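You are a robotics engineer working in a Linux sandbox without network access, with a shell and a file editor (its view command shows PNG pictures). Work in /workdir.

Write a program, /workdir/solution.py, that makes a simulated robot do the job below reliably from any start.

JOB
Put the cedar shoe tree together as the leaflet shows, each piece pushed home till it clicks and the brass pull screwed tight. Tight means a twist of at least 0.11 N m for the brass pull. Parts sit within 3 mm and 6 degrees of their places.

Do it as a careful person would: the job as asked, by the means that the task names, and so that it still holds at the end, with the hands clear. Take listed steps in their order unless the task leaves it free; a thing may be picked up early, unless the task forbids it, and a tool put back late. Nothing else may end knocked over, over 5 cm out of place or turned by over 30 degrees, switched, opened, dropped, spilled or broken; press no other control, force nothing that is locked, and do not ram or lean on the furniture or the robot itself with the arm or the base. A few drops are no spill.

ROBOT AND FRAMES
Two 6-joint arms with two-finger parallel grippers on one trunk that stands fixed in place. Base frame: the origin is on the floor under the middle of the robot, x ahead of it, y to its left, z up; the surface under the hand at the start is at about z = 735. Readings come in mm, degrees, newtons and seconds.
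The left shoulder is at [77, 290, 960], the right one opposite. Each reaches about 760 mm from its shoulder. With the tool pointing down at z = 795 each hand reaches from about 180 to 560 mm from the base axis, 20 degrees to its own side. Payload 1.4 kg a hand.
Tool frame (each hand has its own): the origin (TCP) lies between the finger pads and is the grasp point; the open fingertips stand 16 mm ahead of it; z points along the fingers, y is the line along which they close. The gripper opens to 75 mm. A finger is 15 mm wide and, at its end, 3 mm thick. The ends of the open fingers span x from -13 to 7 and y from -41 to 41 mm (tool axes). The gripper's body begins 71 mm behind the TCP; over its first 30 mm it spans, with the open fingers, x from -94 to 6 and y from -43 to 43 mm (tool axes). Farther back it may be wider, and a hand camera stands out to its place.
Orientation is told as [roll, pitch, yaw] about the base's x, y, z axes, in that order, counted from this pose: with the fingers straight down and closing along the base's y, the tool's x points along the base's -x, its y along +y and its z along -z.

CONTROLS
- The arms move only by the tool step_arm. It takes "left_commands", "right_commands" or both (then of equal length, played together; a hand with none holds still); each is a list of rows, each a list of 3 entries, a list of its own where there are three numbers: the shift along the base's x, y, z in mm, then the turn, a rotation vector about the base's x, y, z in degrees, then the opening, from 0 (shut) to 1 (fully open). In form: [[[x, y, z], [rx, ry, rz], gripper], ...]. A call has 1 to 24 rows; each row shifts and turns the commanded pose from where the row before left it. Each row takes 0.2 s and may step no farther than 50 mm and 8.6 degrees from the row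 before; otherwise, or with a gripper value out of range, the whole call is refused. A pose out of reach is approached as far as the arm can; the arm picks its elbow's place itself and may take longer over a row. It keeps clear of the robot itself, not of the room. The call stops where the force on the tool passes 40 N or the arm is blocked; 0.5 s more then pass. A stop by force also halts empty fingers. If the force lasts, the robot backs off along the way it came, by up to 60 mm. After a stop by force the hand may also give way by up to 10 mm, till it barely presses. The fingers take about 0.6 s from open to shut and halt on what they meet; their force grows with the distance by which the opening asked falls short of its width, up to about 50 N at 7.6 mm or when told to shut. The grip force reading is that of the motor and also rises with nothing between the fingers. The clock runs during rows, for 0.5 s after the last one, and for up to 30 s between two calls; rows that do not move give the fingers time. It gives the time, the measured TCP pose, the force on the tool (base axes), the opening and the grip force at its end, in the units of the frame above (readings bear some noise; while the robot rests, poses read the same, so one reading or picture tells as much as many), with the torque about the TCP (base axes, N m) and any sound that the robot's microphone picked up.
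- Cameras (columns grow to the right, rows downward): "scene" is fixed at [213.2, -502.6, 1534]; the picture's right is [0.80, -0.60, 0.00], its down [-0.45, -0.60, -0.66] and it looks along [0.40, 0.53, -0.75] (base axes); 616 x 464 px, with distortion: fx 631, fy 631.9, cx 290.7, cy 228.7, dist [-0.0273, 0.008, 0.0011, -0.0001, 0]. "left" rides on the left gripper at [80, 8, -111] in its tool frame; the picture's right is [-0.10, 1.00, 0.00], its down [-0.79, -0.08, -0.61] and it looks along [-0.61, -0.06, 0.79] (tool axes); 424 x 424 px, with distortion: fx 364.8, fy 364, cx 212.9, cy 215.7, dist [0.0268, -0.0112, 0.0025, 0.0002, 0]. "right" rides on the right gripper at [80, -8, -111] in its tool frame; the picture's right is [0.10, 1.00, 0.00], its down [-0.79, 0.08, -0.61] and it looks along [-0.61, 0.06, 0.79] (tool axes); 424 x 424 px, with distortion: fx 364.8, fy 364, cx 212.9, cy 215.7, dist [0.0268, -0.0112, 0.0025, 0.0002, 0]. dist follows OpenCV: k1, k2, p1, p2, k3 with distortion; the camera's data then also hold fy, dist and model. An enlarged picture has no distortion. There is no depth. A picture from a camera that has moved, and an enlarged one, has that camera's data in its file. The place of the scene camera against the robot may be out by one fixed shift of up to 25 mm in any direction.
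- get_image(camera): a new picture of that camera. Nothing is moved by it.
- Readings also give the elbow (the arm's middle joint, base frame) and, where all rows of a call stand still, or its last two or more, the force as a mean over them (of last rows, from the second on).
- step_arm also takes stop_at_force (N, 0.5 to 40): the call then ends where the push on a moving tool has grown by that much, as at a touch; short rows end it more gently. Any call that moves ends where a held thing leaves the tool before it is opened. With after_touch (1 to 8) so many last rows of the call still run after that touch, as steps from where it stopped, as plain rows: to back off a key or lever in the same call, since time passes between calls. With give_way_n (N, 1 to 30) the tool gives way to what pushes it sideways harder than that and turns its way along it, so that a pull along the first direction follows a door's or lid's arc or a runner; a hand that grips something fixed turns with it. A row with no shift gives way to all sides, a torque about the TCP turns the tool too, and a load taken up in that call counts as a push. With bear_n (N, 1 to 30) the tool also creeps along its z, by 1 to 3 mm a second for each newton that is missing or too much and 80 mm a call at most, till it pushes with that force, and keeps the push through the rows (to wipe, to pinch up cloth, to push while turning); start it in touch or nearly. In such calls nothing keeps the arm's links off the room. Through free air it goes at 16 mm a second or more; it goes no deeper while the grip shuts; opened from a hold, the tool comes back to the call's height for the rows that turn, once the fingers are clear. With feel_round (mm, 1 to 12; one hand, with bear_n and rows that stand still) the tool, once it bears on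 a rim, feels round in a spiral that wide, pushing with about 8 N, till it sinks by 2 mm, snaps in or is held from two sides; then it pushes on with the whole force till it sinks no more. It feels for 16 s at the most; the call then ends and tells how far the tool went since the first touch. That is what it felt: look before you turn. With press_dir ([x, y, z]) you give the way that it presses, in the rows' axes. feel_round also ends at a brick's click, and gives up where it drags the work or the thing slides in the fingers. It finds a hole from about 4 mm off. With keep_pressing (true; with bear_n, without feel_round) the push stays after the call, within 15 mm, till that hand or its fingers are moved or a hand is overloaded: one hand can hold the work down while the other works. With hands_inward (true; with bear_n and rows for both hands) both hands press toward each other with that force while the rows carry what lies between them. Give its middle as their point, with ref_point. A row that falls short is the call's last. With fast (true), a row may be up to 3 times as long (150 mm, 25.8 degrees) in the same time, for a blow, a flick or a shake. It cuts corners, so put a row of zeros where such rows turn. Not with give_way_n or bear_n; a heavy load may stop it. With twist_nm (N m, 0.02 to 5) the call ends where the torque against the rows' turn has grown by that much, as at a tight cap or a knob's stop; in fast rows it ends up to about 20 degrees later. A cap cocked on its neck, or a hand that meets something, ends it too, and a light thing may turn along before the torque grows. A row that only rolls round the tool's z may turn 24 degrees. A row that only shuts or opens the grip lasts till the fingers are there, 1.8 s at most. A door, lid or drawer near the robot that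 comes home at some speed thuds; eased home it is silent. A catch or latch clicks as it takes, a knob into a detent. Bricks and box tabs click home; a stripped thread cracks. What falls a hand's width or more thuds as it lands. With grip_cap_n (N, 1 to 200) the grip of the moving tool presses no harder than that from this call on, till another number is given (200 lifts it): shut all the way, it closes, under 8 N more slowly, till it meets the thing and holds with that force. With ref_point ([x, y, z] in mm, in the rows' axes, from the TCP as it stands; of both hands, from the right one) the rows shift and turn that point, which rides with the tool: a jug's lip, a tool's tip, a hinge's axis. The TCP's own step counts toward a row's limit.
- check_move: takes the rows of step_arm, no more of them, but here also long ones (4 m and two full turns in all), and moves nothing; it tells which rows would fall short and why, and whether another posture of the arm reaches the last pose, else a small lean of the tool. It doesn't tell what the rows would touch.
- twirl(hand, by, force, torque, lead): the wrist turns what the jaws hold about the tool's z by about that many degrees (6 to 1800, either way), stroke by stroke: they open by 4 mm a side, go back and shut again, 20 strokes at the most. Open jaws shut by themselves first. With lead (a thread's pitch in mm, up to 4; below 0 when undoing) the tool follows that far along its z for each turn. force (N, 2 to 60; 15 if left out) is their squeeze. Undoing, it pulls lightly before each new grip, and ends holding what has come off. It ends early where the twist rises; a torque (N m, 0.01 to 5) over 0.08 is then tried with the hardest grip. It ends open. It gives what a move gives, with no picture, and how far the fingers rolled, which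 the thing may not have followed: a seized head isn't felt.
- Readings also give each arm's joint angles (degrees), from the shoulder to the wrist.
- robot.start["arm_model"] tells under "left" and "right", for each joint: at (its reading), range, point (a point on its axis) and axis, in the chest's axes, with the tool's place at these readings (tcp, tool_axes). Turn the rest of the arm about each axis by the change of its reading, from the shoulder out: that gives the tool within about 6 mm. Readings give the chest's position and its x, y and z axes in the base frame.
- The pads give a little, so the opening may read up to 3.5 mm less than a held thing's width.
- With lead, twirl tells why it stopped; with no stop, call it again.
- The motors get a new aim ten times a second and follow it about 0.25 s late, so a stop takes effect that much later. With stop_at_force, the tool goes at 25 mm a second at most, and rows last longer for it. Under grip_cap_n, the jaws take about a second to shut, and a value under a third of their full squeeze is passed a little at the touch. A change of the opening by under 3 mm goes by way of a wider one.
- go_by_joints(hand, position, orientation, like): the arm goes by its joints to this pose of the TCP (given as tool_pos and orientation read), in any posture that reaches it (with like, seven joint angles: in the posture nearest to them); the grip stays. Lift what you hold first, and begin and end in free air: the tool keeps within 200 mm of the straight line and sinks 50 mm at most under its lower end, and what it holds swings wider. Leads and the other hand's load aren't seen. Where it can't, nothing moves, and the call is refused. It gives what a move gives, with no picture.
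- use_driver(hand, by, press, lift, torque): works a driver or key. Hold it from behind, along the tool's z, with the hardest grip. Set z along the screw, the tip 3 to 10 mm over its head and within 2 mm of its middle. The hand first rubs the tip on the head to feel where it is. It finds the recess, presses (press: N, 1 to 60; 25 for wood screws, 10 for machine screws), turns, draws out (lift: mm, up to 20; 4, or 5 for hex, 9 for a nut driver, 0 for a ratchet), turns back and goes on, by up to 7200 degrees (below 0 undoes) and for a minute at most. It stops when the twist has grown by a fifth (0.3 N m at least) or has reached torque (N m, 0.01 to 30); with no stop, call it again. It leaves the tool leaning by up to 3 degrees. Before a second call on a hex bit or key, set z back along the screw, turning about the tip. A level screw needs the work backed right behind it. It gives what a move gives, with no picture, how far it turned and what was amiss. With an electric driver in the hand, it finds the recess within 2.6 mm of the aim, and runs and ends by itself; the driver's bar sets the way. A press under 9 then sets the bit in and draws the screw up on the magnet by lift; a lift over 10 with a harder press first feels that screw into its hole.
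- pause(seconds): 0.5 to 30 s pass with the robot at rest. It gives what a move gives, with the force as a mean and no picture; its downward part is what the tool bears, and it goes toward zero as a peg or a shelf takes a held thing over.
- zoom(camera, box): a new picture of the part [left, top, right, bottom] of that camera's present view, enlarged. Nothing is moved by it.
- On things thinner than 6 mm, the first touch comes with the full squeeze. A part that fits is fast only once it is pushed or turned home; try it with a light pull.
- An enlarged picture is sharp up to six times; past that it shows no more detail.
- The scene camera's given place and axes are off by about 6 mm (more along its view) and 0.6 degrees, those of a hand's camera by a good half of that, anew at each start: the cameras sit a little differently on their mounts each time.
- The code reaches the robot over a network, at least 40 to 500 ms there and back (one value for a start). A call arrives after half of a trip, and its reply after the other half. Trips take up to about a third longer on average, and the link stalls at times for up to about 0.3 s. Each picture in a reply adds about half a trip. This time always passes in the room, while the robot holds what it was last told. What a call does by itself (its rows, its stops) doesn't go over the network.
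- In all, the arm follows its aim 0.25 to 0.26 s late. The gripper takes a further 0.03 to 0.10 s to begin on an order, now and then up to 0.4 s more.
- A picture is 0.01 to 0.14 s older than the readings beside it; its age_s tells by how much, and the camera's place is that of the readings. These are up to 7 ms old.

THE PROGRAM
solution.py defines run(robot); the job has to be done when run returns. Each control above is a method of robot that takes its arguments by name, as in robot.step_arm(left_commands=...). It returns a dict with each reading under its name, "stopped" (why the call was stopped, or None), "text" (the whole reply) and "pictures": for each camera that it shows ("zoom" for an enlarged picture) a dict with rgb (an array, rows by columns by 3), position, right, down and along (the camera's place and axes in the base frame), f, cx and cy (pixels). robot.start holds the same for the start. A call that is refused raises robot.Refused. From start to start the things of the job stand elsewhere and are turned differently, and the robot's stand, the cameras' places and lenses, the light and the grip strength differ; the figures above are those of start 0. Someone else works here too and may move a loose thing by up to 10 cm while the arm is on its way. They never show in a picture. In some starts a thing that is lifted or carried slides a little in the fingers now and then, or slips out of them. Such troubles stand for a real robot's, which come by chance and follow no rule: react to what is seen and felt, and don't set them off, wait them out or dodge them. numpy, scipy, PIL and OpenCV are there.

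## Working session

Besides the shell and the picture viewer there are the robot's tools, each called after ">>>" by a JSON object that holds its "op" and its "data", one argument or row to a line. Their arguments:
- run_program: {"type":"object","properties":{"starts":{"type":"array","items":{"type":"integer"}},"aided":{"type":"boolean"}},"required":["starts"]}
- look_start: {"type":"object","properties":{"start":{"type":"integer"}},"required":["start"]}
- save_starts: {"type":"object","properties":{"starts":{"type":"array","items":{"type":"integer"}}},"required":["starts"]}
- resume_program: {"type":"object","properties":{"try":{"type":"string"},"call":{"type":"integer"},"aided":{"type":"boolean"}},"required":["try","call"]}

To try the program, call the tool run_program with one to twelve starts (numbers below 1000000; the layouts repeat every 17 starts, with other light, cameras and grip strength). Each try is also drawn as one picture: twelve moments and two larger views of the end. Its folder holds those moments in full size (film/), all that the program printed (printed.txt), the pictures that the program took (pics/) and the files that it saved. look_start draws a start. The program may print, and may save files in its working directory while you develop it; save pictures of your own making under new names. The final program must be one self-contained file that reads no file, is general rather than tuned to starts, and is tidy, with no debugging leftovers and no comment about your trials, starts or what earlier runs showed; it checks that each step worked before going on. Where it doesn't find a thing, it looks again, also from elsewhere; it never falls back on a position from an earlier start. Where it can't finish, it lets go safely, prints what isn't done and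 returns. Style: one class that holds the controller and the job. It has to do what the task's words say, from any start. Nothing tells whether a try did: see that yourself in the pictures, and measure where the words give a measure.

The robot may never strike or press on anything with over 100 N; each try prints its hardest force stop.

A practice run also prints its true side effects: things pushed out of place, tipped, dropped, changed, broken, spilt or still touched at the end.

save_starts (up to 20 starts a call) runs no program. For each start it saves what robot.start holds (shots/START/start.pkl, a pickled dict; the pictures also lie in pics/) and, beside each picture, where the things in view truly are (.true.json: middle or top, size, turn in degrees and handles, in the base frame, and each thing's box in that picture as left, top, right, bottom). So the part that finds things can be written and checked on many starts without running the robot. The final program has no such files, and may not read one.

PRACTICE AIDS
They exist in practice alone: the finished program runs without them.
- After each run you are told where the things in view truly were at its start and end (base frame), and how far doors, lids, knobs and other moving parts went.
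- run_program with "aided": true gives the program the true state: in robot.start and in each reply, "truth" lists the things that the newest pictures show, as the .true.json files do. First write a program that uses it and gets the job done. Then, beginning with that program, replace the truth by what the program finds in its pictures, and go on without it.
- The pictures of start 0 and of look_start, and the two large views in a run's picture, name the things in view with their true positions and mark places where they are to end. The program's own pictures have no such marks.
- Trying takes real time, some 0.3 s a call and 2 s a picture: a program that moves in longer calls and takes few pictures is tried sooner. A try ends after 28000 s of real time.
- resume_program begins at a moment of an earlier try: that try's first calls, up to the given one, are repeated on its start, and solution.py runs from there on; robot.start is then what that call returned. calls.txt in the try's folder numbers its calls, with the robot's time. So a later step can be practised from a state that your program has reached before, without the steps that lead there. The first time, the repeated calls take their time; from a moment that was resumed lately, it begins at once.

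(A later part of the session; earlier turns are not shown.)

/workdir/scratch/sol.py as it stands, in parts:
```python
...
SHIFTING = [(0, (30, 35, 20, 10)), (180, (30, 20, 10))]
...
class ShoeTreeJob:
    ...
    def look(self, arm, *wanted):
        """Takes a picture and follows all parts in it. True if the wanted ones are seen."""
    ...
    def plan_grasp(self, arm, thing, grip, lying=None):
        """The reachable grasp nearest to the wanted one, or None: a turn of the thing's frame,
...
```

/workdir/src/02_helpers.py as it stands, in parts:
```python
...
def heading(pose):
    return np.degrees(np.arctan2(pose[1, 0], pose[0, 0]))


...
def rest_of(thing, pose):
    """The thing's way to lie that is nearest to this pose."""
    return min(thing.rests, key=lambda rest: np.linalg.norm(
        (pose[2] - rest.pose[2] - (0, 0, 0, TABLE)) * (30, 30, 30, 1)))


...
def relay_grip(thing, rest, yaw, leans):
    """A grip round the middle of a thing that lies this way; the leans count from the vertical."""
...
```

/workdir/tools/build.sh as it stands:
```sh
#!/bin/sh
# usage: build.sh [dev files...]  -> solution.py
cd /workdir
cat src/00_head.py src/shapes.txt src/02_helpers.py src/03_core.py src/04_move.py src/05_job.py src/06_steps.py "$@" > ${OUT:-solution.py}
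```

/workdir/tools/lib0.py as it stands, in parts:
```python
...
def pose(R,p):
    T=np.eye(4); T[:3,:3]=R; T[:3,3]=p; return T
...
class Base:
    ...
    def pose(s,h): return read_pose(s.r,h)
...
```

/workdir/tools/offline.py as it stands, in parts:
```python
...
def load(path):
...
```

```bash
cd /workdir; for d in runs/0[0-4]*_start* runs/05[0-4]_start*; do for f in $d/log.txt $d/printed.txt; do [ -f $f ] && grep -h 'slipped out' $f | sed "s|.*: the \(.*\) has slipped.*|${d##*_start} \1|"; done; done | sort -n | uniq | tr '\n' ';'; echo; for s in 0 1 5 8 12 15 16; do echo == $s; grep 'DROPPED\|Trouble\|detect.*tube: True' runs/058_start$s/log.txt | cut -c1-125 | sed -n '3,12p'; done
```

```text
    raise Trouble(f"the {thing.name} has slipped out of the fingers");18 brass pull;25 brass pull;35 heel block;38 first tube;52 brass pull;52 toe block;59 first tube;59 side wing;109 side wing;109 toe block;110 brass pull;111 brass pull;111 side wing;122 brass pull;
== 0
[85] DROPPED at row 2 of 19 [433.9, 37.7, 823.6] 0.0
Trouble with the first tube: the first tube has slipped out of the fingers.
[91] detect left first tube: True (array([637.4, -97.5, 739.5]), -118) 
Trouble with the first tube: the first tube cannot be stood up within reach.
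[94] detect right first tube: True (array([637.7, -98.3, 739.5]), -118) 
Trouble with the first tube: the first tube cannot be stood up within reach.
[97] detect right first tube: True (array([638.6, -98.1, 739.5]), -118) 
Trouble with the first tube: the first tube cannot be stood up within reach.
[100] detect right first tube: True (array([637.6, -98.7, 739.5]), -118) 
Trouble with the first tube: the first tube cannot be stood up within reach.
== 1
[89] DROPPED at row 3 of 18 [362.2, -20.7, 831.1] 0.0
Trouble with the first tube: the first tube has slipped out of the fingers.
[95] detect right first tube: True (array([390.9,  -5.4, 753. ]), -94) 
[107] DROPPED at row 16 of 18 [331.6, 194.4, 827.8] 0.0
Trouble with the first tube: the first tube has slipped out of the fingers.
[113] detect left first tube: True (array([310.9, 240. , 739.5]), -112) 
[172] DROPPED at row 7 of 17 [318.3, 76.0, 830.5] 0.0
Trouble with the second tube: the second tube has slipped out of the fingers.
Trouble with the second tube: the second tube is not to be found.
Trouble with the second tube: the second tube is not to be found.
== 5
[91] DROPPED at row 5 of 19 [313.0, -0.7, 821.6] 0.0
Trouble with the first tube: the first tube has slipped out of the fingers.
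Trouble with the first tube: the first tube is not to be found.
Trouble with the first tube: the first tube is not to be found.
Trouble with the first tube: the first tube is not to be found.
Trouble with the first tube: the first tube is not to be found.
Trouble with the first tube: the first tube is not to be found.
Trouble with the first tube: the first tube is not to be found.
Trouble with the first tube: the first tube is not to be found.
== 8
[5] detect left second tube: True (array([ 485.5, -102.8,  753. ]), -108) 
[100] DROPPED at row 2 of 19 [517.9, -98.8, 819.8] 0.0
Trouble with the first tube: the first tube has slipped out of the fingers.
[109] detect right first tube: True (array([ 520.8, -113. ,  753. ]), -108) 
[122] DROPPED at row 16 of 19 [323.1, -50.2, 819.6] 0.0
Trouble with the first tube: the first tube has slipped out of the fingers.
[130] detect right first tube: True (array([220. ,  -7.4, 739.5]), -131) 
[189] DROPPED at row 2 of 17 [475.3, -85.8, 821.8] 0.0
Trouble with the second tube: the second tube has slipped out of the fingers.
[196] detect right second tube: True (array([ 476.3, -101.1,  753. ]), -108) 
== 12
[100] DROPPED at row 3 of 20 [474.7, 20.9, 830.8] 0.0
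Trouble with the first tube: the first tube has slipped out of the fingers.
[114] detect left first tube: True (array([577.4,  95.3, 739.5]), -23) 
Trouble with the first tube: the left hand fell 18 mm short of its goal.
[131] detect left second tube: True (array([540.8,  45.9, 753. ]), -58) 
[133] detect left first tube: True (array([588.1,  96.2, 739.5]), -23) 
Trouble with the first tube: the first tube could not be gripped.
[152] detect left first tube: True (array([587.7,  95.2, 753. ]), -23) 
[152] detect left second tube: True (array([537.8,  48.7, 753. ]), -58) 
[158] detect left first tube: True (array([588.8,  95.9, 739.5]), -23) 
== 15
[95] DROPPED at row 6 of 18 [324.2, 42.4, 824.2] 0.0
Trouble with the first tube: the first tube has slipped out of the fingers.
Trouble with the first tube: the first tube is not to be found.
Trouble with the first tube: the first tube is not to be found.
Trouble with the first tube: the first tube is not to be found.
Trouble with the first tube: the first tube is not to be found.
Trouble with the first tube: the first tube is not to be found.
Trouble with the first tube: the first tube is not to be found.
    raise Trouble(f"the {thing.name} is not to be found")
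== 16
[94] DROPPED at row 8 of 18 [326.5, 84.3, 826.4] 0.0
Trouble with the first tube: the first tube has slipped out of the fingers.
[100] detect left first tube: True (array([327.7,  -1. , 739.5]), -83) 
[112] DROPPED at row 13 of 16 [332.6, 198.6, 830.1] 0.0
Trouble with the first tube: the first tube has slipped out of the fingers.
[118] detect left first tube: True (array([402.1, 201.6, 739.5]), -65) 
Trouble with the first tube: the left hand fell 29 mm short of its goal.
[138] detect left first tube: True (array([354.2, 179.3, 739.5]), -63) 
Trouble with the first tube: the left arm was stopped (stopped in row 3 (left hand): the force on the tool passed its limit a
Trouble with the first tube: the left arm was stopped (stopped in row 3 (left hand): the force on the tool passed its limit a
```

```bash
cd /workdir; awk '/\[196\]/,/\[300\]/' runs/058_start8/log.txt | grep -v 'heel block\|brass pull\|move ' | cut -c1-150 | head -75
```

```text
[196] track right toe block: True q=[1.0] shown=0.55 n=157 [-0.3 -2.1  0.3  0.  -0.2  0.7] vs truth [8.3 0.1 0. ] 
[196] detect right second tube: True (array([ 476.3, -101.1,  753. ]), -108) 
[196] PICK left second tube
[199] track left toe block: True q=[0.99] shown=0.22 n=66 [-0.7 -0.1 -0.9 -0.1  0.1 -0.1] vs truth [7.9 0.6 0. ] 
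[199] track left second tube: True q=[0.81, 0.81] shown=0.98 n=128 [ 0.3 -0.2 -0.4 -0.1 -0.1 -0.1] 
[201] track left second tube: True q=[0.99] shown=1.00 n=141 [-0.1  0.5  0.8  0.1 -0.1  0. ] 
[206] gap left 0 -> 7.8 force 49.9
[207] track left second tube held: True q=[0.39, 0.96] shown=0.59 n=67 [ 3.3 -0.7  2.9 -0.   3.9 -0.6] 
[207] track left toe block: True q=[1.0] shown=0.09 n=49 [ 0.4 -0.1  1.   0.1  0.  -0. ] vs truth [8.  0.6 0. ] 
[207] WILL DROP second tube
[209] DROPPED at row 15 of 17 [327.0, -47.8, 826.3] 0.0
Trouble with the second tube: the second tube has slipped out of the fingers.
[209] RECOVER
[210] gap left 14.0 -> 14.0 force 0.0
[215] track right toe block: True q=[0.95] shown=0.99 n=265 [-0.2 -1.8  0.7 -0.2 -0.  -0.4] vs truth [8.  1.3 0. ] 
[215] detect right second tube: True (array([305.8, -44.3, 739.5]), -33) 
[215] PICK left second tube
[219] track left toe block: True q=[0.96] shown=0.81 n=205 [ 1.5 -2.4 -1.7 -0.3 -0.1 -0.1] vs truth [7.8 1.  0. ] 
[219] track left second tube: True q=[0.31, 1.0] shown=0.85 n=112 [  0.1  -9.8  -0.   -0.    0.  -10.9] 
[221] track left toe block: True q=[0.99] shown=0.94 n=258 [-0.4  0.9  0.8  0.1  0.1  0.1] vs truth [7.8 0.9 0. ] 
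[221] track left second tube: True q=[1.0] shown=0.86 n=122 [-0.   0.9 -0.1 -0.1  0.   0.8] 
[223] track left toe block: True q=[0.99] shown=0.84 n=273 [ 0.1  0.7  0.6 -0.  -0.   0. ] vs truth [6.8 1.8 0. ] 
[223] track left second tube: True q=[1.0] shown=0.86 n=132 [ 0.1 -0.1 -0.   0.  -0.  -0. ] 
[228] gap left 0 -> 7.8 force 50.2
[229] track left second tube held: True q=[1.0] shown=0.53 n=74 [ 0.2 -0.8  0.9 -0.  -0.3 -0.4] 
[229] track left toe block: False q=[0.04] shown=0.44 n=152  
[229] detect left toe block: False  
[231] track left second tube held: True q=[0.72, 0.85] shown=0.36 n=54 [ 0.5 -0.1  4.  -0.  -6.2  0. ] 
[231] track left toe block: False q=[0.04] shown=0.59 n=217  
[231] detect left toe block: False  
[232] track left second tube held: True q=[0.84] shown=0.36 n=54 [ 0.1  0.   0.  -0.  -0.3  0. ] 
[232] track left toe block: False q=[0.03, 0.13] shown=0.60 n=219  
[232] track left toe block: None q=[0.0] shown=0.05 n=1  
[232] detect left toe block: False  
[233] track left second tube held: None q=[0.74] shown=0.37 n=55  
[233] track left toe block: False q=[0.04, 0.12] shown=0.59 n=215  
[233] track left toe block: None q=[0.0] shown=0.05 n=1  
[233] detect left toe block: False  
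Trouble with the second tube: the toe block is not where it should be.
[233] RECOVER
[236] track left second tube held: True q=[0.75, 1.0] shown=0.38 n=60 [ 1.1  0.4  3.2 -0.  -7.4  0.9] 
[236] track left toe block: False q=[0.03] shown=0.59 n=217  
[236] detect left toe block: False  
[236] PUT second tube [299.8 -51.1 739.5] -44
[238] track left second tube held: True q=[1.0] shown=0.56 n=89 [-0.9  0.3  1.5 -0.   1.1 -0.1] 
[238] track left toe block: False q=[0.03] shown=0.62 n=221  
[238] detect left toe block: False  
[240] track left second tube held: True q=[0.99] shown=0.51 n=81 [-0.2  0.1  0.3 -0.   0.2 -0. ] 
[240] track left toe block: False q=[0.05] shown=0.45 n=169  
[240] detect left toe block: False  
[242] gap left 23.8 -> 23.8 force 0.1
[245] track left toe block: False q=[0.05] shown=0.83 n=260  
[245] detect left toe block: False  
[245] track left second tube: True q=[1.0] shown=0.86 n=139 [-0.9 -2.4 -0.7 -0.   0.1 -3.2] 
[248] detect right toe block: True (array([ 319.6, -128. ,  735. ]), -97) vs truth [7.5 1.8 0. ] 
[248] track right second tube: True q=[0.26, 0.73] shown=0.88 n=106 [-1.2  3.8 -0.3 -0.  -0.1  6.3] 
[248] PICK left second tube
[251] track left toe block: True q=[0.95] shown=0.76 n=172 [-2.6  0.1 -0.8 -0.2  0.1  0.1] vs truth [7.5 1.3 0. ] 
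[251] track left second tube: True q=[0.45, 1.0] shown=0.93 n=124 [ 0.7 -8.5 -0.1 -0.  -0.  -9.2] 
[253] track left toe block: True q=[0.95] shown=0.84 n=229 [ 0.4  0.3  1.5  0.1 -0.1  0. ] vs truth [7.6 1.4 0. ] 
[253] track left second tube: True q=[0.97] shown=0.94 n=144 [ 0.1 -0.9  0.   0.1 -0.  -0.8] 
[258] gap left 0 -> 7.8 force 50.2
[259] track left second tube held: True q=[1.0] shown=0.56 n=81 [ 0.1 -0.8  0.8 -0.  -1.4 -0.9] 
[259] track left toe block: True q=[0.96] shown=0.42 n=112 [ 0.9 -1.   0.1 -0.  -0.1 -0.1] vs truth [9.  0.1 0. ] 
[263] track left second tube held: True q=[0.72, 0.75] shown=0.35 n=54 [ 0.  -0.1  0.5 -0.  -0.7 -0. ] 
[263] track left toe block: True q=[0.98] shown=0.59 n=216 [-1.3  1.7  2.   0.2 -0.  -0. ] vs truth [9.  0.1 0. ] 
[264] track left second tube held: None q=[0.78] shown=0.35 n=51  
[264] track left toe block: True q=[1.0] shown=0.59 n=215 [-0.2  0.   0.2 -0.  -0.  -0. ] vs truth [9.  0.2 0. ] 
[266] track left second tube held: True q=[0.79, 0.83] shown=0.48 n=73 [-0.1  0.   0.3 -0.  -0.2  0.1] 
[266] track left toe block: True q=[0.92] shown=0.20 n=50 [-1.8  1.4 -1.2 -0.1  0.2  0.2] vs truth [8.8 0.5 0. ] 
[268] track right toe block: True q=[0.86, 0.86] shown=0.98 n=181 [ 2.3  2.5 -1.   0.4 -0.3 -0.2] vs truth [8.3 0.4 0. ] 
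[268] track right second tube held: None q=[0.0] shown=0.69 n=18  
[270] track right toe block: True q=[0.87, 0.88] shown=0.96 n=209 [-0.1  0.3  0.1  0.2  0.1  0.1] vs truth [8.3 0.5 0. ] 
[270] track right second tube held: None q=[0.0] shown=0.77 n=20  
[277] track left second tube held: True q=[0.95] shown=0.52 n=75 [-0.1  0.1  0.3 -0.  -0.   0.1] 
```

```bash
cd /workdir; cat > scratch/t82.py <<'EOF'
import sys; sys.path.insert(0,'tools')
from offline import *
job,arm,rgb=load('runs/058_start0/v094.pkl'); job.look(arm,job.tubes[0]); t=job.tubes[0]
print(t.pose[:3,3],heading(t.pose))
rest=rest_of(t,t.pose)
for arm in job.arms:
    for way in SHIFTING:
        g=relay_grip(t,rest,*way); p=job.plan_grasp(arm,t,g); print(arm.name,way,g.tip,g.gap,p and p.cost)
    p=job.plan_grasp(arm,t,t.grip); print(arm.name,'own',p and p.cost)
EOF
python scratch/t82.py
```

```text
[639.1 -97.  739.5] -117.81091025792544
left (0, (30, 35, 20, 10)) [ 2.9  0.  -0.3] 31.0 None
left (180, (30, 20, 10)) [-2.9  0.  -0.3] 31.000000000000014 None
left own None
right (0, (30, 35, 20, 10)) [ 2.9  0.  -0.3] 31.0 None
right (180, (30, 20, 10)) [-2.9  0.  -0.3] 31.000000000000014 None
right own 47.58751114643432
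```

```bash
cd /workdir && ls && wc -l src/*.py && cat tools/build.sh && ls runs 2>/dev/null | tail -5; ls -d */ | head -30
```

```text
pics
runs
scratch
shots
solution.py
src
start0
tools
   116 src/00_head.py
   344 src/02_helpers.py
   398 src/03_core.py
   194 src/04_move.py
   270 src/05_job.py
   375 src/06_steps.py
   103 src/dev.py
     8 src/x1.py
    13 src/x10.py
    19 src/x11.py
    27 src/x12.py
    32 src/x13.py
    24 src/x2.py
    18 src/x3.py
    20 src/x4.py
    18 src/x5.py
    34 src/x6.py
    21 src/x7.py
    58 src/x8.py
    17 src/x9.py
    25 src/xf.py
    33 src/xlib.py
    34 src/xr.py
  2201 total
#!/bin/sh
# usage: build.sh [dev files...]  -> solution.py
cd /workdir
cat src/00_head.py src/shapes.txt src/02_helpers.py src/03_core.py src/04_move.py src/05_job.py src/06_steps.py "$@" > ${OUT:-solution.py}
058_start16
058_start4
058_start5
058_start7
058_start8
pics/
runs/
scratch/
shots/
src/
start0/
tools/
```

```bash
cd /workdir && cat src/05_job.py
```

```text
    # ---- Finding and handling parts

    def lookout(self, arm, spot, height=340.0):
        """A pose from which the arm's camera sees a spot on the table above the fingertips."""
        toward = np.subtract(spot, arm.points[0, :2])
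        bearing = np.degrees(np.arctan2(toward[1], toward[0]))
        back = max(np.linalg.norm(toward) - 190, 60)
        lean = np.degrees(np.arctan2(back, height)) - 24
        over = frame((*spot, TABLE + height), (0, 0, bearing))
        return over @ frame((-back, 0, 0), (0, -lean, 0)) @ DOWN @ frame((-80, 0, 111))

    def park(self, arm):
        goal = hand_pose((285, np.sign(arm.points[0, 1]) * 390, TABLE + 190), 0, 5)
        if np.linalg.norm(stride(self.tool(arm), goal)) > 30:
            self.travel(arm, goal, height=170)

    def survey(self, wanted, strict=True):
        """Looks over the table, from one place after another, till these things are found."""
        lost = [thing.last for thing in wanted if thing.pose is None and thing.last is not None]
        for name, spot in [("left" if y > 0 else "right", (x, y)) for x, y in lost] + LOOKOUTS:
            arm, other = self.arms if name == "left" else self.arms[::-1]
            found = all(thing.pose is not None for thing in wanted)
            if (found and arm.calibrated) or any(thing.holder is arm for thing in self.things):
                continue
            if abs(other.read[1, 3]) < 200:
                self.park(other)
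            arm.opening = 1.0
            if self.reachable(arm, self.lookout(arm, spot), spare=-5.0):
                self.travel(arm, self.lookout(arm, spot), height=170)
                self.look(arm, *wanted)
        for thing in wanted:
            if strict and thing.pose is None:
                # It may lean on something, so that its outline fits less well.
                thing.lenience = min(thing.lenience + 0.1, 0.2)
                raise Trouble(f"the {thing.name} is not to be found")

    def plan_grasp(self, arm, thing, grip, lying=None):
        """The reachable grasp nearest to the wanted one, or None: a turn of the thing's frame,
        the tool's pose in the thing's frame, and that pose squared up in the turned frame."""
        lying, points = self.where(thing) if lying is None else lying, self.obstacles(thing)
        options = [(abs(lean - grip.leans[0]) + 1.5 * abs(roll) + abs(yaw - grip.yaws[0])
                    + abs(turn - grip.turns[0]) / 12, lean, roll, yaw, turn)
                   for lean, yaw, turn in product(grip.leans, grip.yaws, grip.turns)
                   for roll in range(-grip.roll, grip.roll + 1, 4)]
        floor, best = TABLE + 1 - (lying @ grip.base)[2, 3], None
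        for cost, lean, roll, yaw, turn in sorted(options):
            if best and cost >= best.cost:
                break
            sunk = grip.width / 2 * abs(np.sin(np.radians(roll)))
            tip = (*grip.tip[:2], max(grip.tip[2], floor + sunk))
            turn, grasp = grip.base @ frame(turn=(0, 0, turn)), hand_pose(tip, yaw, lean, roll)
            if self.approachable(arm, lying @ turn @ grasp, points):
                cost += 0.7 * max(0.0, STRETCHED - self.posture(arm, lying @ turn @ grasp)[0][2])
                if not best or cost < best.cost:
                    best = Record(cost=cost, turn=turn, pose=turn @ grasp,
                                  square=hand_pose(tip, grip.yaws[0], lean))
        return best

    def approachable(self, arm, pose, points, spare=0.0):
        return all(self.reachable(arm, end, points, spare) for end in (pose, pose @ frame(HOVER)))

    def close_in(self, arm, thing, grip):
        """Finds a thing and brings the open fingers round it, following it if it is moved."""
        vertical = self.where(thing)[2, :3]
        for count in range(5):
            if thing.pose is None:
                self.survey([thing])
            if self.where(thing)[2, :3] @ vertical < 0.85:
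                raise Trouble(f"the {thing.name} does not lie as it did")
            other = self.left if arm is self.right else self.right
            if not any(part.holder is other for part in self.things):
                self.park(other)
            grasp, planned = self.plan_grasp(arm, thing, grip), self.where(thing)
            if grasp is None:
                if not count:
                    self.forget(thing)
                raise Trouble(f"the {thing.name} is out of reach")
            arm.opening = 1.0
            for back in HOVER, (0, 0, -grip.clearance):
                self.travel(arm, self.where(thing) @ grasp.pose @ frame(back))
                if not self.look(arm, thing):
                    self.forget(thing)
                    break
                moved = twist(planned, self.where(thing))
                if (np.linalg.norm(moved[:3]) > 30 or np.linalg.norm(moved[3:]) > 10
                        or not self.reachable(arm, self.where(thing) @ grasp.pose, spare=-3.0)):
                    break
            else:
                goal = self.where(thing) @ grasp.pose
                sides = finger_room(goal, self.obstacles(thing), grip)
                if self.cradled(thing):
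                    sides[:] = grip.gap / 2
                goal = goal @ frame((0, (sides[0] - sides[1]) / 2, 0))
                arm.opening = sides.sum() / FULL_GAP
                self.move(arm, goal @ frame((0, 0, 5 - grip.clearance)))
                self.move(arm, goal, speed=15, corrections=2, may_touch=True)
                return grasp
        raise Trouble(f"the {thing.name} could not be kept in sight")

    def pick(self, arm, thing, grip=None):
        """Grips a thing and sees how it sits in the fingers."""
        grip = grip or thing.grip
        grasp = self.close_in(arm, thing, grip)
        lying = self.where(thing)
        thing.origin = lying @ grasp.turn
        self.set_gap(arm, 0, grip_cap_n=grip.force)
        miss = twist(thing.origin @ grasp.square, self.tool(arm))
        # The fingers square up a round thing; a block may stay as askew as it lay.
        skews = [0, 0] if thing.spin else [0, 0.5, 1]
        if abs(arm.gap - grip.width) < 5:
            thing.holder, thing.width = arm, arm.gap
            for skew in skews:
                thing.pose = inverse(nudged(grasp.square, miss * [1, 0, 1, skew, 1, skew]))
                self.doubt(thing, 1.0, 1.5, afresh=True)
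                if self.look(arm, thing):
                    return
            if thing.seen is None:
                return  # something hides it; it is looked at again once it has been lifted
        self.lay(thing, lying, 10.0, 10.0)
        self.withdraw(arm, grip.gap)
        raise Trouble(f"the {thing.name} could not be gripped")

    def bring(self, thing, pose, **options):
        """Moves a held thing through free air, straight to a pose."""
        self.move(thing.holder, pose @ inverse(thing.pose), **options)

    def ease(self, thing, pose, speed):
        """Moves a held thing toward a pose, where it may touch something."""
        self.glide(thing.holder, pose @ inverse(thing.pose), speed=speed)

    def safe_level(self, thing, route):
        """The height at which a held thing and the hand pass over all along these poses."""
        bodies = [np.vstack([part.points for part in thing.pieces])]
        bodies += [apply(inverse(thing.pose), part.points) for part in self.hand]
        points, level = self.obstacles(thing), TABLE
        for pose in paced(route[0], route[1:], 15):
            flat = inverse(frame(pose[:3, 3], (0, 0, heading(pose))))
            spots = apply(flat, points)[:, :2]
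            for body in bodies:
                corners = apply(flat @ pose, body)
                low, high = corners.min(0), corners.max(0)
                under = ((spots > low[:2] - (10, 20)) & (spots < high[:2] + (10, 20))).all(1)
                level = max(level, points[under, 2].max(initial=TABLE - 13) + 25 - low[2])
        return level

    def carry(self, thing, pose):
        """Carries a held thing to above a pose, as low as the way allows and keeping to the
        robot's side of the table; then sees whether it has slid in the fingers."""
        start = self.where(thing)
        corner = between(start, pose, 0.5)
        if pose[0, 3] < start[0, 3]:
            corner[:2, 3] = pose[0, 3], start[1, 3]
        route = start, corner, pose
        level = max(self.safe_level(thing, route), start[2, 3], pose[2, 3] + 10)
        route = [shifted(stop, (0, 0, level - stop[2, 3])) @ inverse(thing.pose) for stop in route]
        self.move(thing.holder, *route, speed=30)
        self.see(thing.holder, thing)

    def put_down(self, thing, pose):
        arm = thing.holder
        self.carry(thing, pose)
        self.bring(thing, shifted(pose, (0, 0, 10)), speed=20)
        self.see(arm, thing)
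        self.ease(thing, shifted(pose, (0, 0, -2)), speed=5)
        self.lay(thing, self.where(thing))
        self.withdraw(arm, arm.gap + 16)
        self.see(arm, thing)

    def withdraw(self, arm, gap):
        """Opens the fingers, draws them back along their length and opens them wide."""
        self.set_gap(arm, gap, rows=2)
        self.move(arm, attainable(arm, self.tool(arm) @ frame((0, 0, -60)), arm.q), speed=15)
        arm.opening = 1.0
        self.move(arm, attainable(arm, self.tool(arm) @ frame((25, 0, -35)), arm.q))

    # ---- Room to work

    def obstacles(self, *apart_from):
        """Points on all that is known to stand on the table."""
        points = list(self.beds.values()) + [np.full((1, 3), 1e4)]
        for thing in self.things:
            if thing.pose is not None and not thing.holder and not among(thing, apart_from):
                points += [apply(thing.pose, filled(part)) for part in thing.pieces]
        return np.vstack(points)

    def clutter(self):
        """Spots of the table that have never been seen bare, though nothing known is there."""
        spots = CELLS[self.surveyed & ~self.bare]
        return spots[KDTree(self.obstacles()[:, :2]).query(spots[:, :2])[0] > 16]

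    def find_site(self, thing, areas, best, swings, suits):
        """The place nearest to the best x, y and heading that has these areas free and suits."""
        points, clutter, sites = self.obstacles(thing), self.clutter(), []
        for x, y, swing in product(range(256, NEAR, 8), range(-280, 181, 20), swings):
            site = on_table(x, y, best[2] + swing)
            free = room(site, areas, points).min()
            cost = 0.2 * abs(x - best[0]) + 0.06 * abs(y - best[1]) + 12 * abs(swing) / max(swings)
            if free > 10:
                cost += np.clip(40 - room(site, areas, clutter), 0, 40).sum() / 4
                sites.append((cost - min(free, 25), site))
        sites.sort(key=lambda entry: entry[0])
        return next((site for cost, site in sites if cost < sites[0][0] + 70 and suits(site)), None)

    def within_reach(self, works, points, spare, site):
        return all(self.reachable(getattr(self, name), site @ hand_pose(*pose), points, spare)
                   for work in works for name, *pose in work.poses)

    def stage(self, part, work):
        """Moves the toe, if need be, to a place for this work; best to one for all that follows."""
        toe, points = self.where(self.toe), self.obstacles(self.toe, part)
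        if (toe[0, 3] < NEAR and room(toe, work.areas, points).min() > 0
                and (room(toe, work.areas, self.clutter()) < 10).sum() < 6
                and self.within_reach([work], points, 0.0, toe)):
            return
        self.pick(self.right, self.toe)
        for works in [work, REAR_WORK], [work]:
            site = self.find_site(self.toe, [area for each in works for area in each.areas],
                                  (325, -80, -90), (0, -8, 8, -16, 16),
                                  partial(self.within_reach, works, points, 3.0))
            if site is not None:
                return self.put_down(self.toe, site)
        raise Trouble("there is no room to work")

    def relay(self, arm, thing, grip, tilt):
        """Lays a thing down at this tilt where it can be taken further; False if out of reach."""
        grasp, points = self.plan_grasp(arm, thing, grip), self.obstacles(thing)
        if not grasp:
            return False
        rest = rest_of(thing, thing.pose)
        laid = resting(thing.pieces, side=rest.side, tilt=tilt).pose
        after = rest_of(thing, on_table(0, 0, 0) @ laid)
        corners = apply(laid, thing.pieces[0].points)
        area = np.c_[corners.min(0) - 28, corners.max(0) + 28][:2].ravel()
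        best = 400, 20, heading(thing.pose @ grasp.turn @ inverse(rest.pose))

        def suits(taker, spare, ways, site):
            lying = settled(thing, site @ laid)
            takes = (frame(turn=(0, 0, turn)) @ hand_pose(way.tip, way.yaws[0], way.leans[0])
                     for way in ways for turn in way.turns)
            return self.approachable(arm, site @ laid @ grasp.square, points, 2.0) and any(
                self.approachable(taker, lying @ take, points, spare) for take in takes)

        sequels = [(self.left, 0.0, [thing.grip])]
        if after.tilt:
            sequels = [(arm, 5.0, [relay_grip(thing, after, *way) for way in TIPPING])]
        if after is not rest:
            sequels.append((arm, 5.0, [relay_grip(thing, after, *way) for way in SHIFTING]))
        for sequel in sequels:
            site = self.find_site(thing, [area], best, range(-120, 121, 30),
                                  partial(suits, *sequel))
            if site is not None:
                self.pick(arm, thing, grip)
                self.put_down(thing, site @ laid)
                return True
        return False

    def ready(self, thing):
        """Sees to it that a thing stands where the left hand can take it."""
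        for _ in range(6):
            rest = rest_of(thing, thing.pose)
            if not rest.tilt and self.plan_grasp(self.left, thing, thing.grip):
                return
            ways = [(way, rest.tilt - TIPPED_BY) for way in TIPPING if rest.tilt]
            ways += [(way, rest.tilt) for way in SHIFTING]
            if not any(self.relay(arm, thing, relay_grip(thing, rest, *way), tilt)
                       for way, tilt in ways for arm in self.arms[::-1]):
                break
        self.forget(thing)
        raise Trouble(f"the {thing.name} cannot be stood up within reach")
```

```bash
cd /workdir && cat src/06_steps.py
```

```text
    # ---- The job

    def misfit(self, thing, seat):
        """How far a thing is from its seat in the toe's frame."""
        return twist(self.where(self.toe) @ frame(seat), self.where(thing))

    def seat_pose(self, seat, offset=(0, 0, 0)):
        return self.where(self.toe) @ frame(np.add(seat, offset))

    def attach(self, thing, seat):
        """Notes that a thing has become part of the toe."""
        self.toe.pieces = self.toe.pieces + [placed(part, frame(seat)) for part in thing.pieces]
        self.things = [other for other in self.things if other is not thing]

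    def wing_on_pins(self, out):
        miss = self.misfit(self.wing, WING_SEAT)
        return abs(miss[0]) < 3 and -out < miss[1] < 3 and abs(miss[5]) < 5

    def roll_wing(self):
        """Rolls the toppled wing onto its foot, with a fingertip on its upper edge."""
        wing = self.wing
        grip, track = rolling_grip(rest_of(wing, wing.pose))
        arm = self.right if self.plan_grasp(self.right, wing, grip) else self.left
        grasp = self.close_in(arm, wing, grip)
        goals = [wing.pose @ frame(shift) @ grasp.pose for shift in track]
        self.glide(arm, goals[0], speed=3)
        poses = goals[:1] + paced(goals[0], goals[1:], 2.5)
        loads = [(np.array([0, 0, -2.0]), apply(pose, (0, 0, 16))) for pose in poses]
        self.drive(arm, self.commands(arm, poses, loads))
        self.forget(wing)
        self.withdraw(arm, grip.gap)
        self.survey([wing])
        if toppled(wing):
            raise Trouble("the side wing has not come to stand")

    def offer_wing(self, ahead):
        """Stands the wing just before the tips of its pins, aiming so far ahead of them."""
        arm, toe, wing = self.right, self.toe, self.wing
        seat = np.add(WING_SEAT, (ahead, 0, 0))
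        self.pick(arm, wing)
        self.carry(wing, self.seat_pose(seat, (0, -28, 0)))
        for offset in (0, -25, 12), (0, -16.5, 2.5):
            before = self.where(toe)
            self.bring(wing, self.seat_pose(seat, offset), speed=12, corrections=2)
            self.see(arm, wing, dimly=[toe])
            if np.linalg.norm(twist(before, self.where(toe))) > 15:
                raise Trouble("the toe block has been moved")
        self.bring(wing, self.seat_pose(seat, (0, -16.5, 1.5)), speed=8, corrections=3)
        self.ease(wing, self.seat_pose(seat, (0, -16.5, -1)), speed=8)
        self.lay(wing, self.where(wing))
        self.set_gap(arm, arm.gap + 6, rows=3)
        self.move(arm, shifted(self.tool(arm), (0, 0, 55)), speed=12)
        self.inspect_wing()

    def inspect_wing(self):
        """Looks at toe and wing from above, where both show in full."""
        self.doubt(self.toe, 2.0, 2.0)
        self.doubt(self.wing, 2.0, 2.0)
        self.right.opening = 1.0
        self.move(self.right, self.where(self.toe) @ hand_pose((55, -15, 87), 180, 20))
        self.see(self.right, self.toe, self.wing)

    def slide_wing(self):
        """Slides the wing onto its pins with the side of the shut fingers, steering it."""
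        arm, x = self.right, 42.0
        arm.opening = 0.0

        def beside(y, z):
            return self.where(self.toe) @ hand_pose((x, y, z), 180, 20)

        self.move(arm, beside(-66, 55), beside(-66, 5), speed=12, corrections=1)
        for y in -51, -45, -42:
            x -= np.clip(2 * self.misfit(self.wing, WING_SEAT)[0], -5, 5)
            self.glide(arm, beside(y, 5), speed=2)
            finger = apply(inverse(self.where(self.wing)) @ self.tool(arm), (0, 0, 16))[1]
            self.wing.pose = self.wing.pose @ frame((0, max(0.0, finger + 45), 0))
            self.doubt(self.wing, 3.0, 2.0)
            self.doubt(self.toe, 2.0, 2.0)
            self.look(arm, self.wing, self.toe)
            if self.wing_on_pins(3):
                break
        self.move(arm, beside(-54, 5), beside(-54, 60), speed=15)
        self.inspect_wing()

    def squeeze_wing(self):
        """Squeezes toe and wing together, as far forward as the fingers go round them."""
        arm = self.right
        self.close_in(arm, self.toe, PAIR_GRIP)
        start, forward_axis = self.tool(arm), self.where(self.toe)[:3, 0]
        for ahead, force in (4, 15), (4, 40), (7, 40), (9, 60):
            if self.clicks == self.fitted:
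                self.set_gap(arm, FULL_GAP)
                self.glide(arm, shifted(start, forward_axis * ahead), speed=3)
                self.set_gap(arm, 0, rows=3, grip_cap_n=force)
        self.withdraw(arm, FULL_GAP)
        self.inspect_wing()

    def fit_wing(self):
        if toppled(self.wing):
            self.roll_wing()
        if not self.wing_on_pins(7):
            self.stage(self.wing, WING_WORK)
            self.offer_wing(self.wing_aim)
            self.wing_aim -= 0.5 * np.clip(self.misfit(self.wing, WING_SEAT)[0], -3, 3)
            if not self.wing_on_pins(24):
                raise Trouble("the side wing does not face its pins")
            self.slide_wing()
            if not self.wing_on_pins(7):
                raise Trouble("the side wing does not go onto its pins")
        self.squeeze_wing()
        if not (self.clicks > self.fitted and self.wing_on_pins(3)):
            raise Trouble("the side wing does not click")
        self.attach(self.wing, WING_SEAT)
        self.toe.grip = PAIR_GRIP

    def steady(self, grip):
        """Sets the right hand's fingertips on the toe and holds it down on the table."""
        before = self.where(self.toe)
        self.close_in(self.right, self.toe, grip)
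        if np.linalg.norm(twist(before, self.where(self.toe))) > 30:
            raise Trouble("the toe block has been moved")
        self.bear_down(8.0)
        self.check_hold()

    def check_hold(self):
        if apply(self.tool(self.right), (0, 0, 16))[2] < TABLE + 13:
            self.doubt(self.toe, 8.0, 8.0)
            raise Trouble("the right hand has slid off the toe block")

    def bear_down(self, drop=0.0):
        """Presses on the toe with the right hand; any stop of either arm ends this."""
        arm, goal = self.right, shifted(self.tool(self.right), (0, 0, -drop))
        loads = [(self.where(self.toe)[:3, :3] @ [-0.12, 0, -1] * force, apply(goal, (0, 0, 12)))
                 for force in (0, 1, 4, 8, 13, 13, 13)]
        self.drive(arm, self.commands(arm, [goal] * len(loads), loads))
        self.doubt(self.toe, 1.5, 1.0)

    def let_toe_go(self):
        self.move(self.right, shifted(self.tool(self.right), (0, 0, 45)), speed=15)
        self.doubt(self.toe, 1.5, 1.0)
        self.park(self.right)

    def thrust(self, thing, seat, ahead, force):
        """Moves a held thing on along its line and pushes. Gives how far it has yet to go."""
        arm = thing.holder
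        goal = self.seat_pose(seat, (self.misfit(thing, seat)[0] + ahead, 0, 0.3))
        load = goal[:3, 0] * force, apply(goal, thing.middle * [0, 1, 1])
        aim = self.commands(arm, [goal @ inverse(thing.pose)], [load])[-1]
        if self.drive(arm, [between(arm.command, aim, 0.5)] + [aim] * 3):
            self.bear_down()
        return -self.misfit(thing, seat)[0]

    def push_home(self, thing, seat):
        """Pushes harder wherever the thing sticks. True once it has clicked in its seat."""
        force, clicks, short = 0.0, self.clicks, -self.misfit(thing, seat)[0]
        while self.clicks == clicks and short > -8 and force < (5 if short > 12 else 9.5):
            before, short = short, self.thrust(thing, seat, 4.0, force)
            if self.clicks == clicks and before - short < 1.5:
                force += 1.5
        if self.clicks > clicks:
            short = self.thrust(thing, seat, 0.0, min(force + 3, 8))
        self.thrust(thing, seat, 0.0, 0.0)
        return self.clicks > clicks and short < 8

    def fit_from_behind(self, thing, seat):
        """Pushes a tube or the heel home while the other hand holds the toe."""
        arm, toe, ready = self.left, self.toe, (-SOCKET - 45, 0, 0)
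        self.stage(thing, REAR_WORK)
        self.ready(thing)
        self.pick(arm, thing)
        if thing is not self.heel:
            # A tube hides the toe from behind, so the toe is first seen from above.
            self.carry(thing, self.seat_pose(seat, (20, 0, 70 - seat[2])))
            self.see(arm, toe)
        self.carry(thing, self.seat_pose(seat, ready))
        self.steady(STEADY_GRIP)
        for across, up in SEARCH[:1] + SEARCH[:7]:
            aim = np.add(seat, (0, across, up))
            self.bring(thing, self.seat_pose(aim, (-SOCKET - 28, 0, 1)), speed=15, corrections=1)
            self.see(arm, thing, dimly=[toe])
            self.bring(thing, self.seat_pose(aim, (-SOCKET - 6, 0, 0.5)), speed=12, corrections=2)
            self.see(arm, thing)
            if self.push_home(thing, aim):
                self.attach(thing, seat)
                toe.holes = toe.holes[1:]
                self.withdraw(arm, arm.gap + 16)
                self.let_toe_go()
                return
            self.ease(thing, self.seat_pose(aim, (-SOCKET - 10, 0, 0.5)), speed=4)
            self.doubt(toe, 3.0, 2.0)
        raise Trouble(f"the {thing.name} does not go home")

    def over_stud(self, height, yaw):
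        """A pose on the stud's axis, this high above the heel."""
        return frame(self.seat_pose(PULL_SEAT, (0, 0, height))[:3, 3], (0, 0, yaw))

    def pull_height(self):
        """Sees how high the pull, standing free on the stud, is above the heel."""
        arm, pull = self.left, self.pull
        pull.holder, pull.pose = None, self.over_stud(3, 0)
        self.doubt(pull, 3.0, 0.0, afresh=True)
        self.doubt(self.toe, 1.0, 1.0)
        self.see(arm, self.toe, pull)
        middle = apply(pull.pose, pull.middle)
        ray = middle - self.camera(Record(arm=arm))[:3, 3]
        off_axis = middle[:2] - self.over_stud(0, 0)[:2, 3]
        if np.linalg.norm(off_axis) > 10 or not aloft(pull.pose):
            raise Trouble("the brass pull is not on its stud")
        height = pull.pose[2, 3] - self.over_stud(0, 0)[2, 3]
        return height - ray[2] * (off_axis @ ray[:2]) / (ray[:2] @ ray[:2])

    def on_stud(self, yaws):
        """Sees from two sides whether the pull stands on its stud, or on the heel beside it."""
        self.doubt(self.pull, 6.0, 0.0)
        self.park(self.right)
        self.left.opening = 1.0
        for yaw in min(yaws), max(yaws):
            self.travel(self.left, self.over_stud(50, yaw) @ hand_pose((10, 0, 0), 0))
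            self.see(self.left, self.toe, self.pull)
        return np.hypot(*self.misfit(self.pull, PULL_SEAT)[:2]) < 6

    def swing(self, first, last, height, press=0.0, **options):
        """Turns the left hand about the stud, its fingertips this high above the heel."""
        arm = self.left
        yaws = np.linspace(first, last, 2 + int(abs(last - first) / 8))[1:]
        poses = [self.over_stud(height, yaw) @ hand_pose((0, 0, 0), 0) for yaw in yaws]
        loads = [(np.array([0, 0, -press * (2 < count < len(poses))]), pose[:3, 3])
                 for count, pose in enumerate(poses, 1)]
        path = self.commands(arm, poses, loads)
        stopped = self.drive(arm, path + path[-1:] * 2, **options)
        if stopped:
            self.bear_down()
        return stopped

    def start_pull(self, first, last):
        """Sets the pull on the stud and gives it its first turn."""
        arm, pull = self.left, self.pull
        self.pick(arm, pull, PERCH_GRIP if aloft(pull.pose) else SCREW_GRIP)
        self.carry(pull, self.over_stud(12, first))
        self.steady(LASTING_GRIP)
        self.bring(pull, self.over_stud(26, first), speed=10, corrections=1)
        self.see(arm, pull, self.toe)
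        for across, along in SEARCH:
            aim = frame((along, across, 0))
            self.bring(pull, self.over_stud(17, first) @ aim, speed=10, corrections=1)
            self.see(arm, pull, self.toe)
            self.bring(pull, self.over_stud(14.5, first) @ aim, speed=5, corrections=3)
            self.ease(pull, self.over_stud(3, first) @ aim, speed=2)
            self.see(arm, pull, self.toe)
            miss = self.misfit(pull, PULL_SEAT)
            if miss[2] < 9 and np.hypot(*miss[:2]) < 6:
                tips = apply(self.tool(arm), (0, 0, 16))[2] - self.over_stud(0, 0)[2, 3]
                self.swing(first, last, tips, press=2.0)
                return
            self.ease(pull, shifted(self.where(pull), (0, 0, 17 - miss[2])), speed=5)
        raise Trouble("the brass pull does not go onto its stud")

    def tighten(self, first):
        """Turns the pull on in small steps. True once the twist shows that it is tight."""
        arm, twists = self.left, [0.0]
        for yaw in np.arange(first, first - 45, -3.0):
            self.swing(yaw, yaw - 3, 9)
            self.check_hold()
            twists.append(arm.twist)
            if min(twists[-2:]) > TIGHT:
                return True
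        return np.mean(twists[-4:]) > 0.8 * TIGHT

    def screw_pull(self, first, last):
        """Turns the pull down, stroke by stroke, till it is tight."""
        arm, seated = self.left, False
        for _ in range(45):
            self.set_gap(arm, 35)
            self.swing(heading(self.tool(arm) @ DOWN), first, 9)
            self.check_hold()
            press = 1.5 * (self.pull_height() > 4)
            self.move(arm, self.over_stud(9, first) @ hand_pose((0, 0, 0), 0), may_touch=True)
            self.set_gap(arm, 0, grip_cap_n=45 if seated else 20)
            if seated and self.tighten(first):
                return
            seated = not seated and self.swing(first, last, 9, press, twist_nm=0.1)
        raise Trouble("the brass pull does not come tight")

    def fit_pull(self):
        arm, pull = self.left, self.pull
        if not aloft(pull.pose):
            self.stage(pull, REAR_WORK)
            self.ready(pull)
        upright = hand_pose((0, 0, 0), 0)
        yaws = [yaw for yaw in range(-120, 51, 10)
                if self.reachable(arm, self.over_stud(9, yaw) @ upright, spare=-3.0)]
        if len(yaws) < 5:
            raise Trouble("the stud is out of reach")
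        if aloft(pull.pose) and self.on_stud(yaws):
            self.steady(LASTING_GRIP)
            self.set_gap(arm, 46)
            self.travel(arm, self.over_stud(45, max(yaws)) @ upright)
            self.pull_height()
            self.move(arm, self.over_stud(9, max(yaws)) @ upright, speed=15, may_touch=True)
        else:
            self.start_pull(max(yaws), min(yaws))
        self.screw_pull(max(yaws), min(yaws))
        self.withdraw(arm, 40)
        if self.pull_height() > 3:
            raise Trouble("the brass pull is tight but not down")
        self.attach(pull, PULL_SEAT)
        self.let_toe_go()

    # ---- Mishaps, and the job as a whole

    def free_hand(self, arm):
        """Puts what a hand holds back where it was, unless it stands on the table already, and
        takes the hand out of the way."""
        for thing in [thing for thing in self.things if thing.holder is arm]:
            with suppress(Trouble):
                self.settle(arm)
                self.see(arm, thing)
                if lowest(thing.pieces, self.where(thing)) > TABLE + 4:
                    self.put_down(thing, thing.origin)
            if thing.holder:
                depth = max(lowest(thing.pieces, self.where(thing)) - TABLE, 0.0)
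                self.forget(thing)
                self.drive(arm, [shifted(arm.command, (0, 0, -depth))], stop_at_force=12)
        if self.tool(arm)[2, 3] < TABLE + 85 or not arm.opening:
            self.withdraw(arm, arm.gap + 14)
        self.park(arm)

    def recover(self):
        """Frees both hands after a mishap; what was not seen has to be found anew."""
        for arm in self.arms[::-1]:
            for _ in range(2):
                try:
                    self.free_hand(arm)
                    break
                except Trouble as trouble:
                    print(f"Trouble with the {arm.name} hand: {trouble}.")
            joints = arm.slot + np.arange(6)
            self.cov[joints, joints] += 0.25
        for thing in self.things:
            if thing.seen is False:
                self.forget(thing)

    def attempt(self, part, step):
        """Tries a step till its part is fitted."""
        self.fitted = self.clicks
        for _ in range(8):
            try:
                self.survey([self.toe, part])
                step()
            except Trouble as trouble:
                print(f"Trouble with the {part.name}: {trouble}.")
                self.recover()
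            if not among(part, self.things):
                return True
        return False

    def run(self):
        steps = [(self.wing, self.fit_wing)]
        steps += [(tube, partial(self.fit_from_behind, tube, seat))
                  for tube, seat in zip(self.tubes, TUBE_SEATS)]
        steps += [(self.heel, partial(self.fit_from_behind, self.heel, HEEL_SEAT)),
                  (self.pull, self.fit_pull)]
        self.survey(self.things, strict=False)
        while steps and self.attempt(*steps[0]):
            steps.pop(0)
        self.recover()
        if steps:
            print("Not fitted:", ", ".join(part.name for part, _ in steps) + ".")
        else:
            print("The shoe tree is put together.")


def run(robot):
    ShoeTreeJob(robot).run()
```

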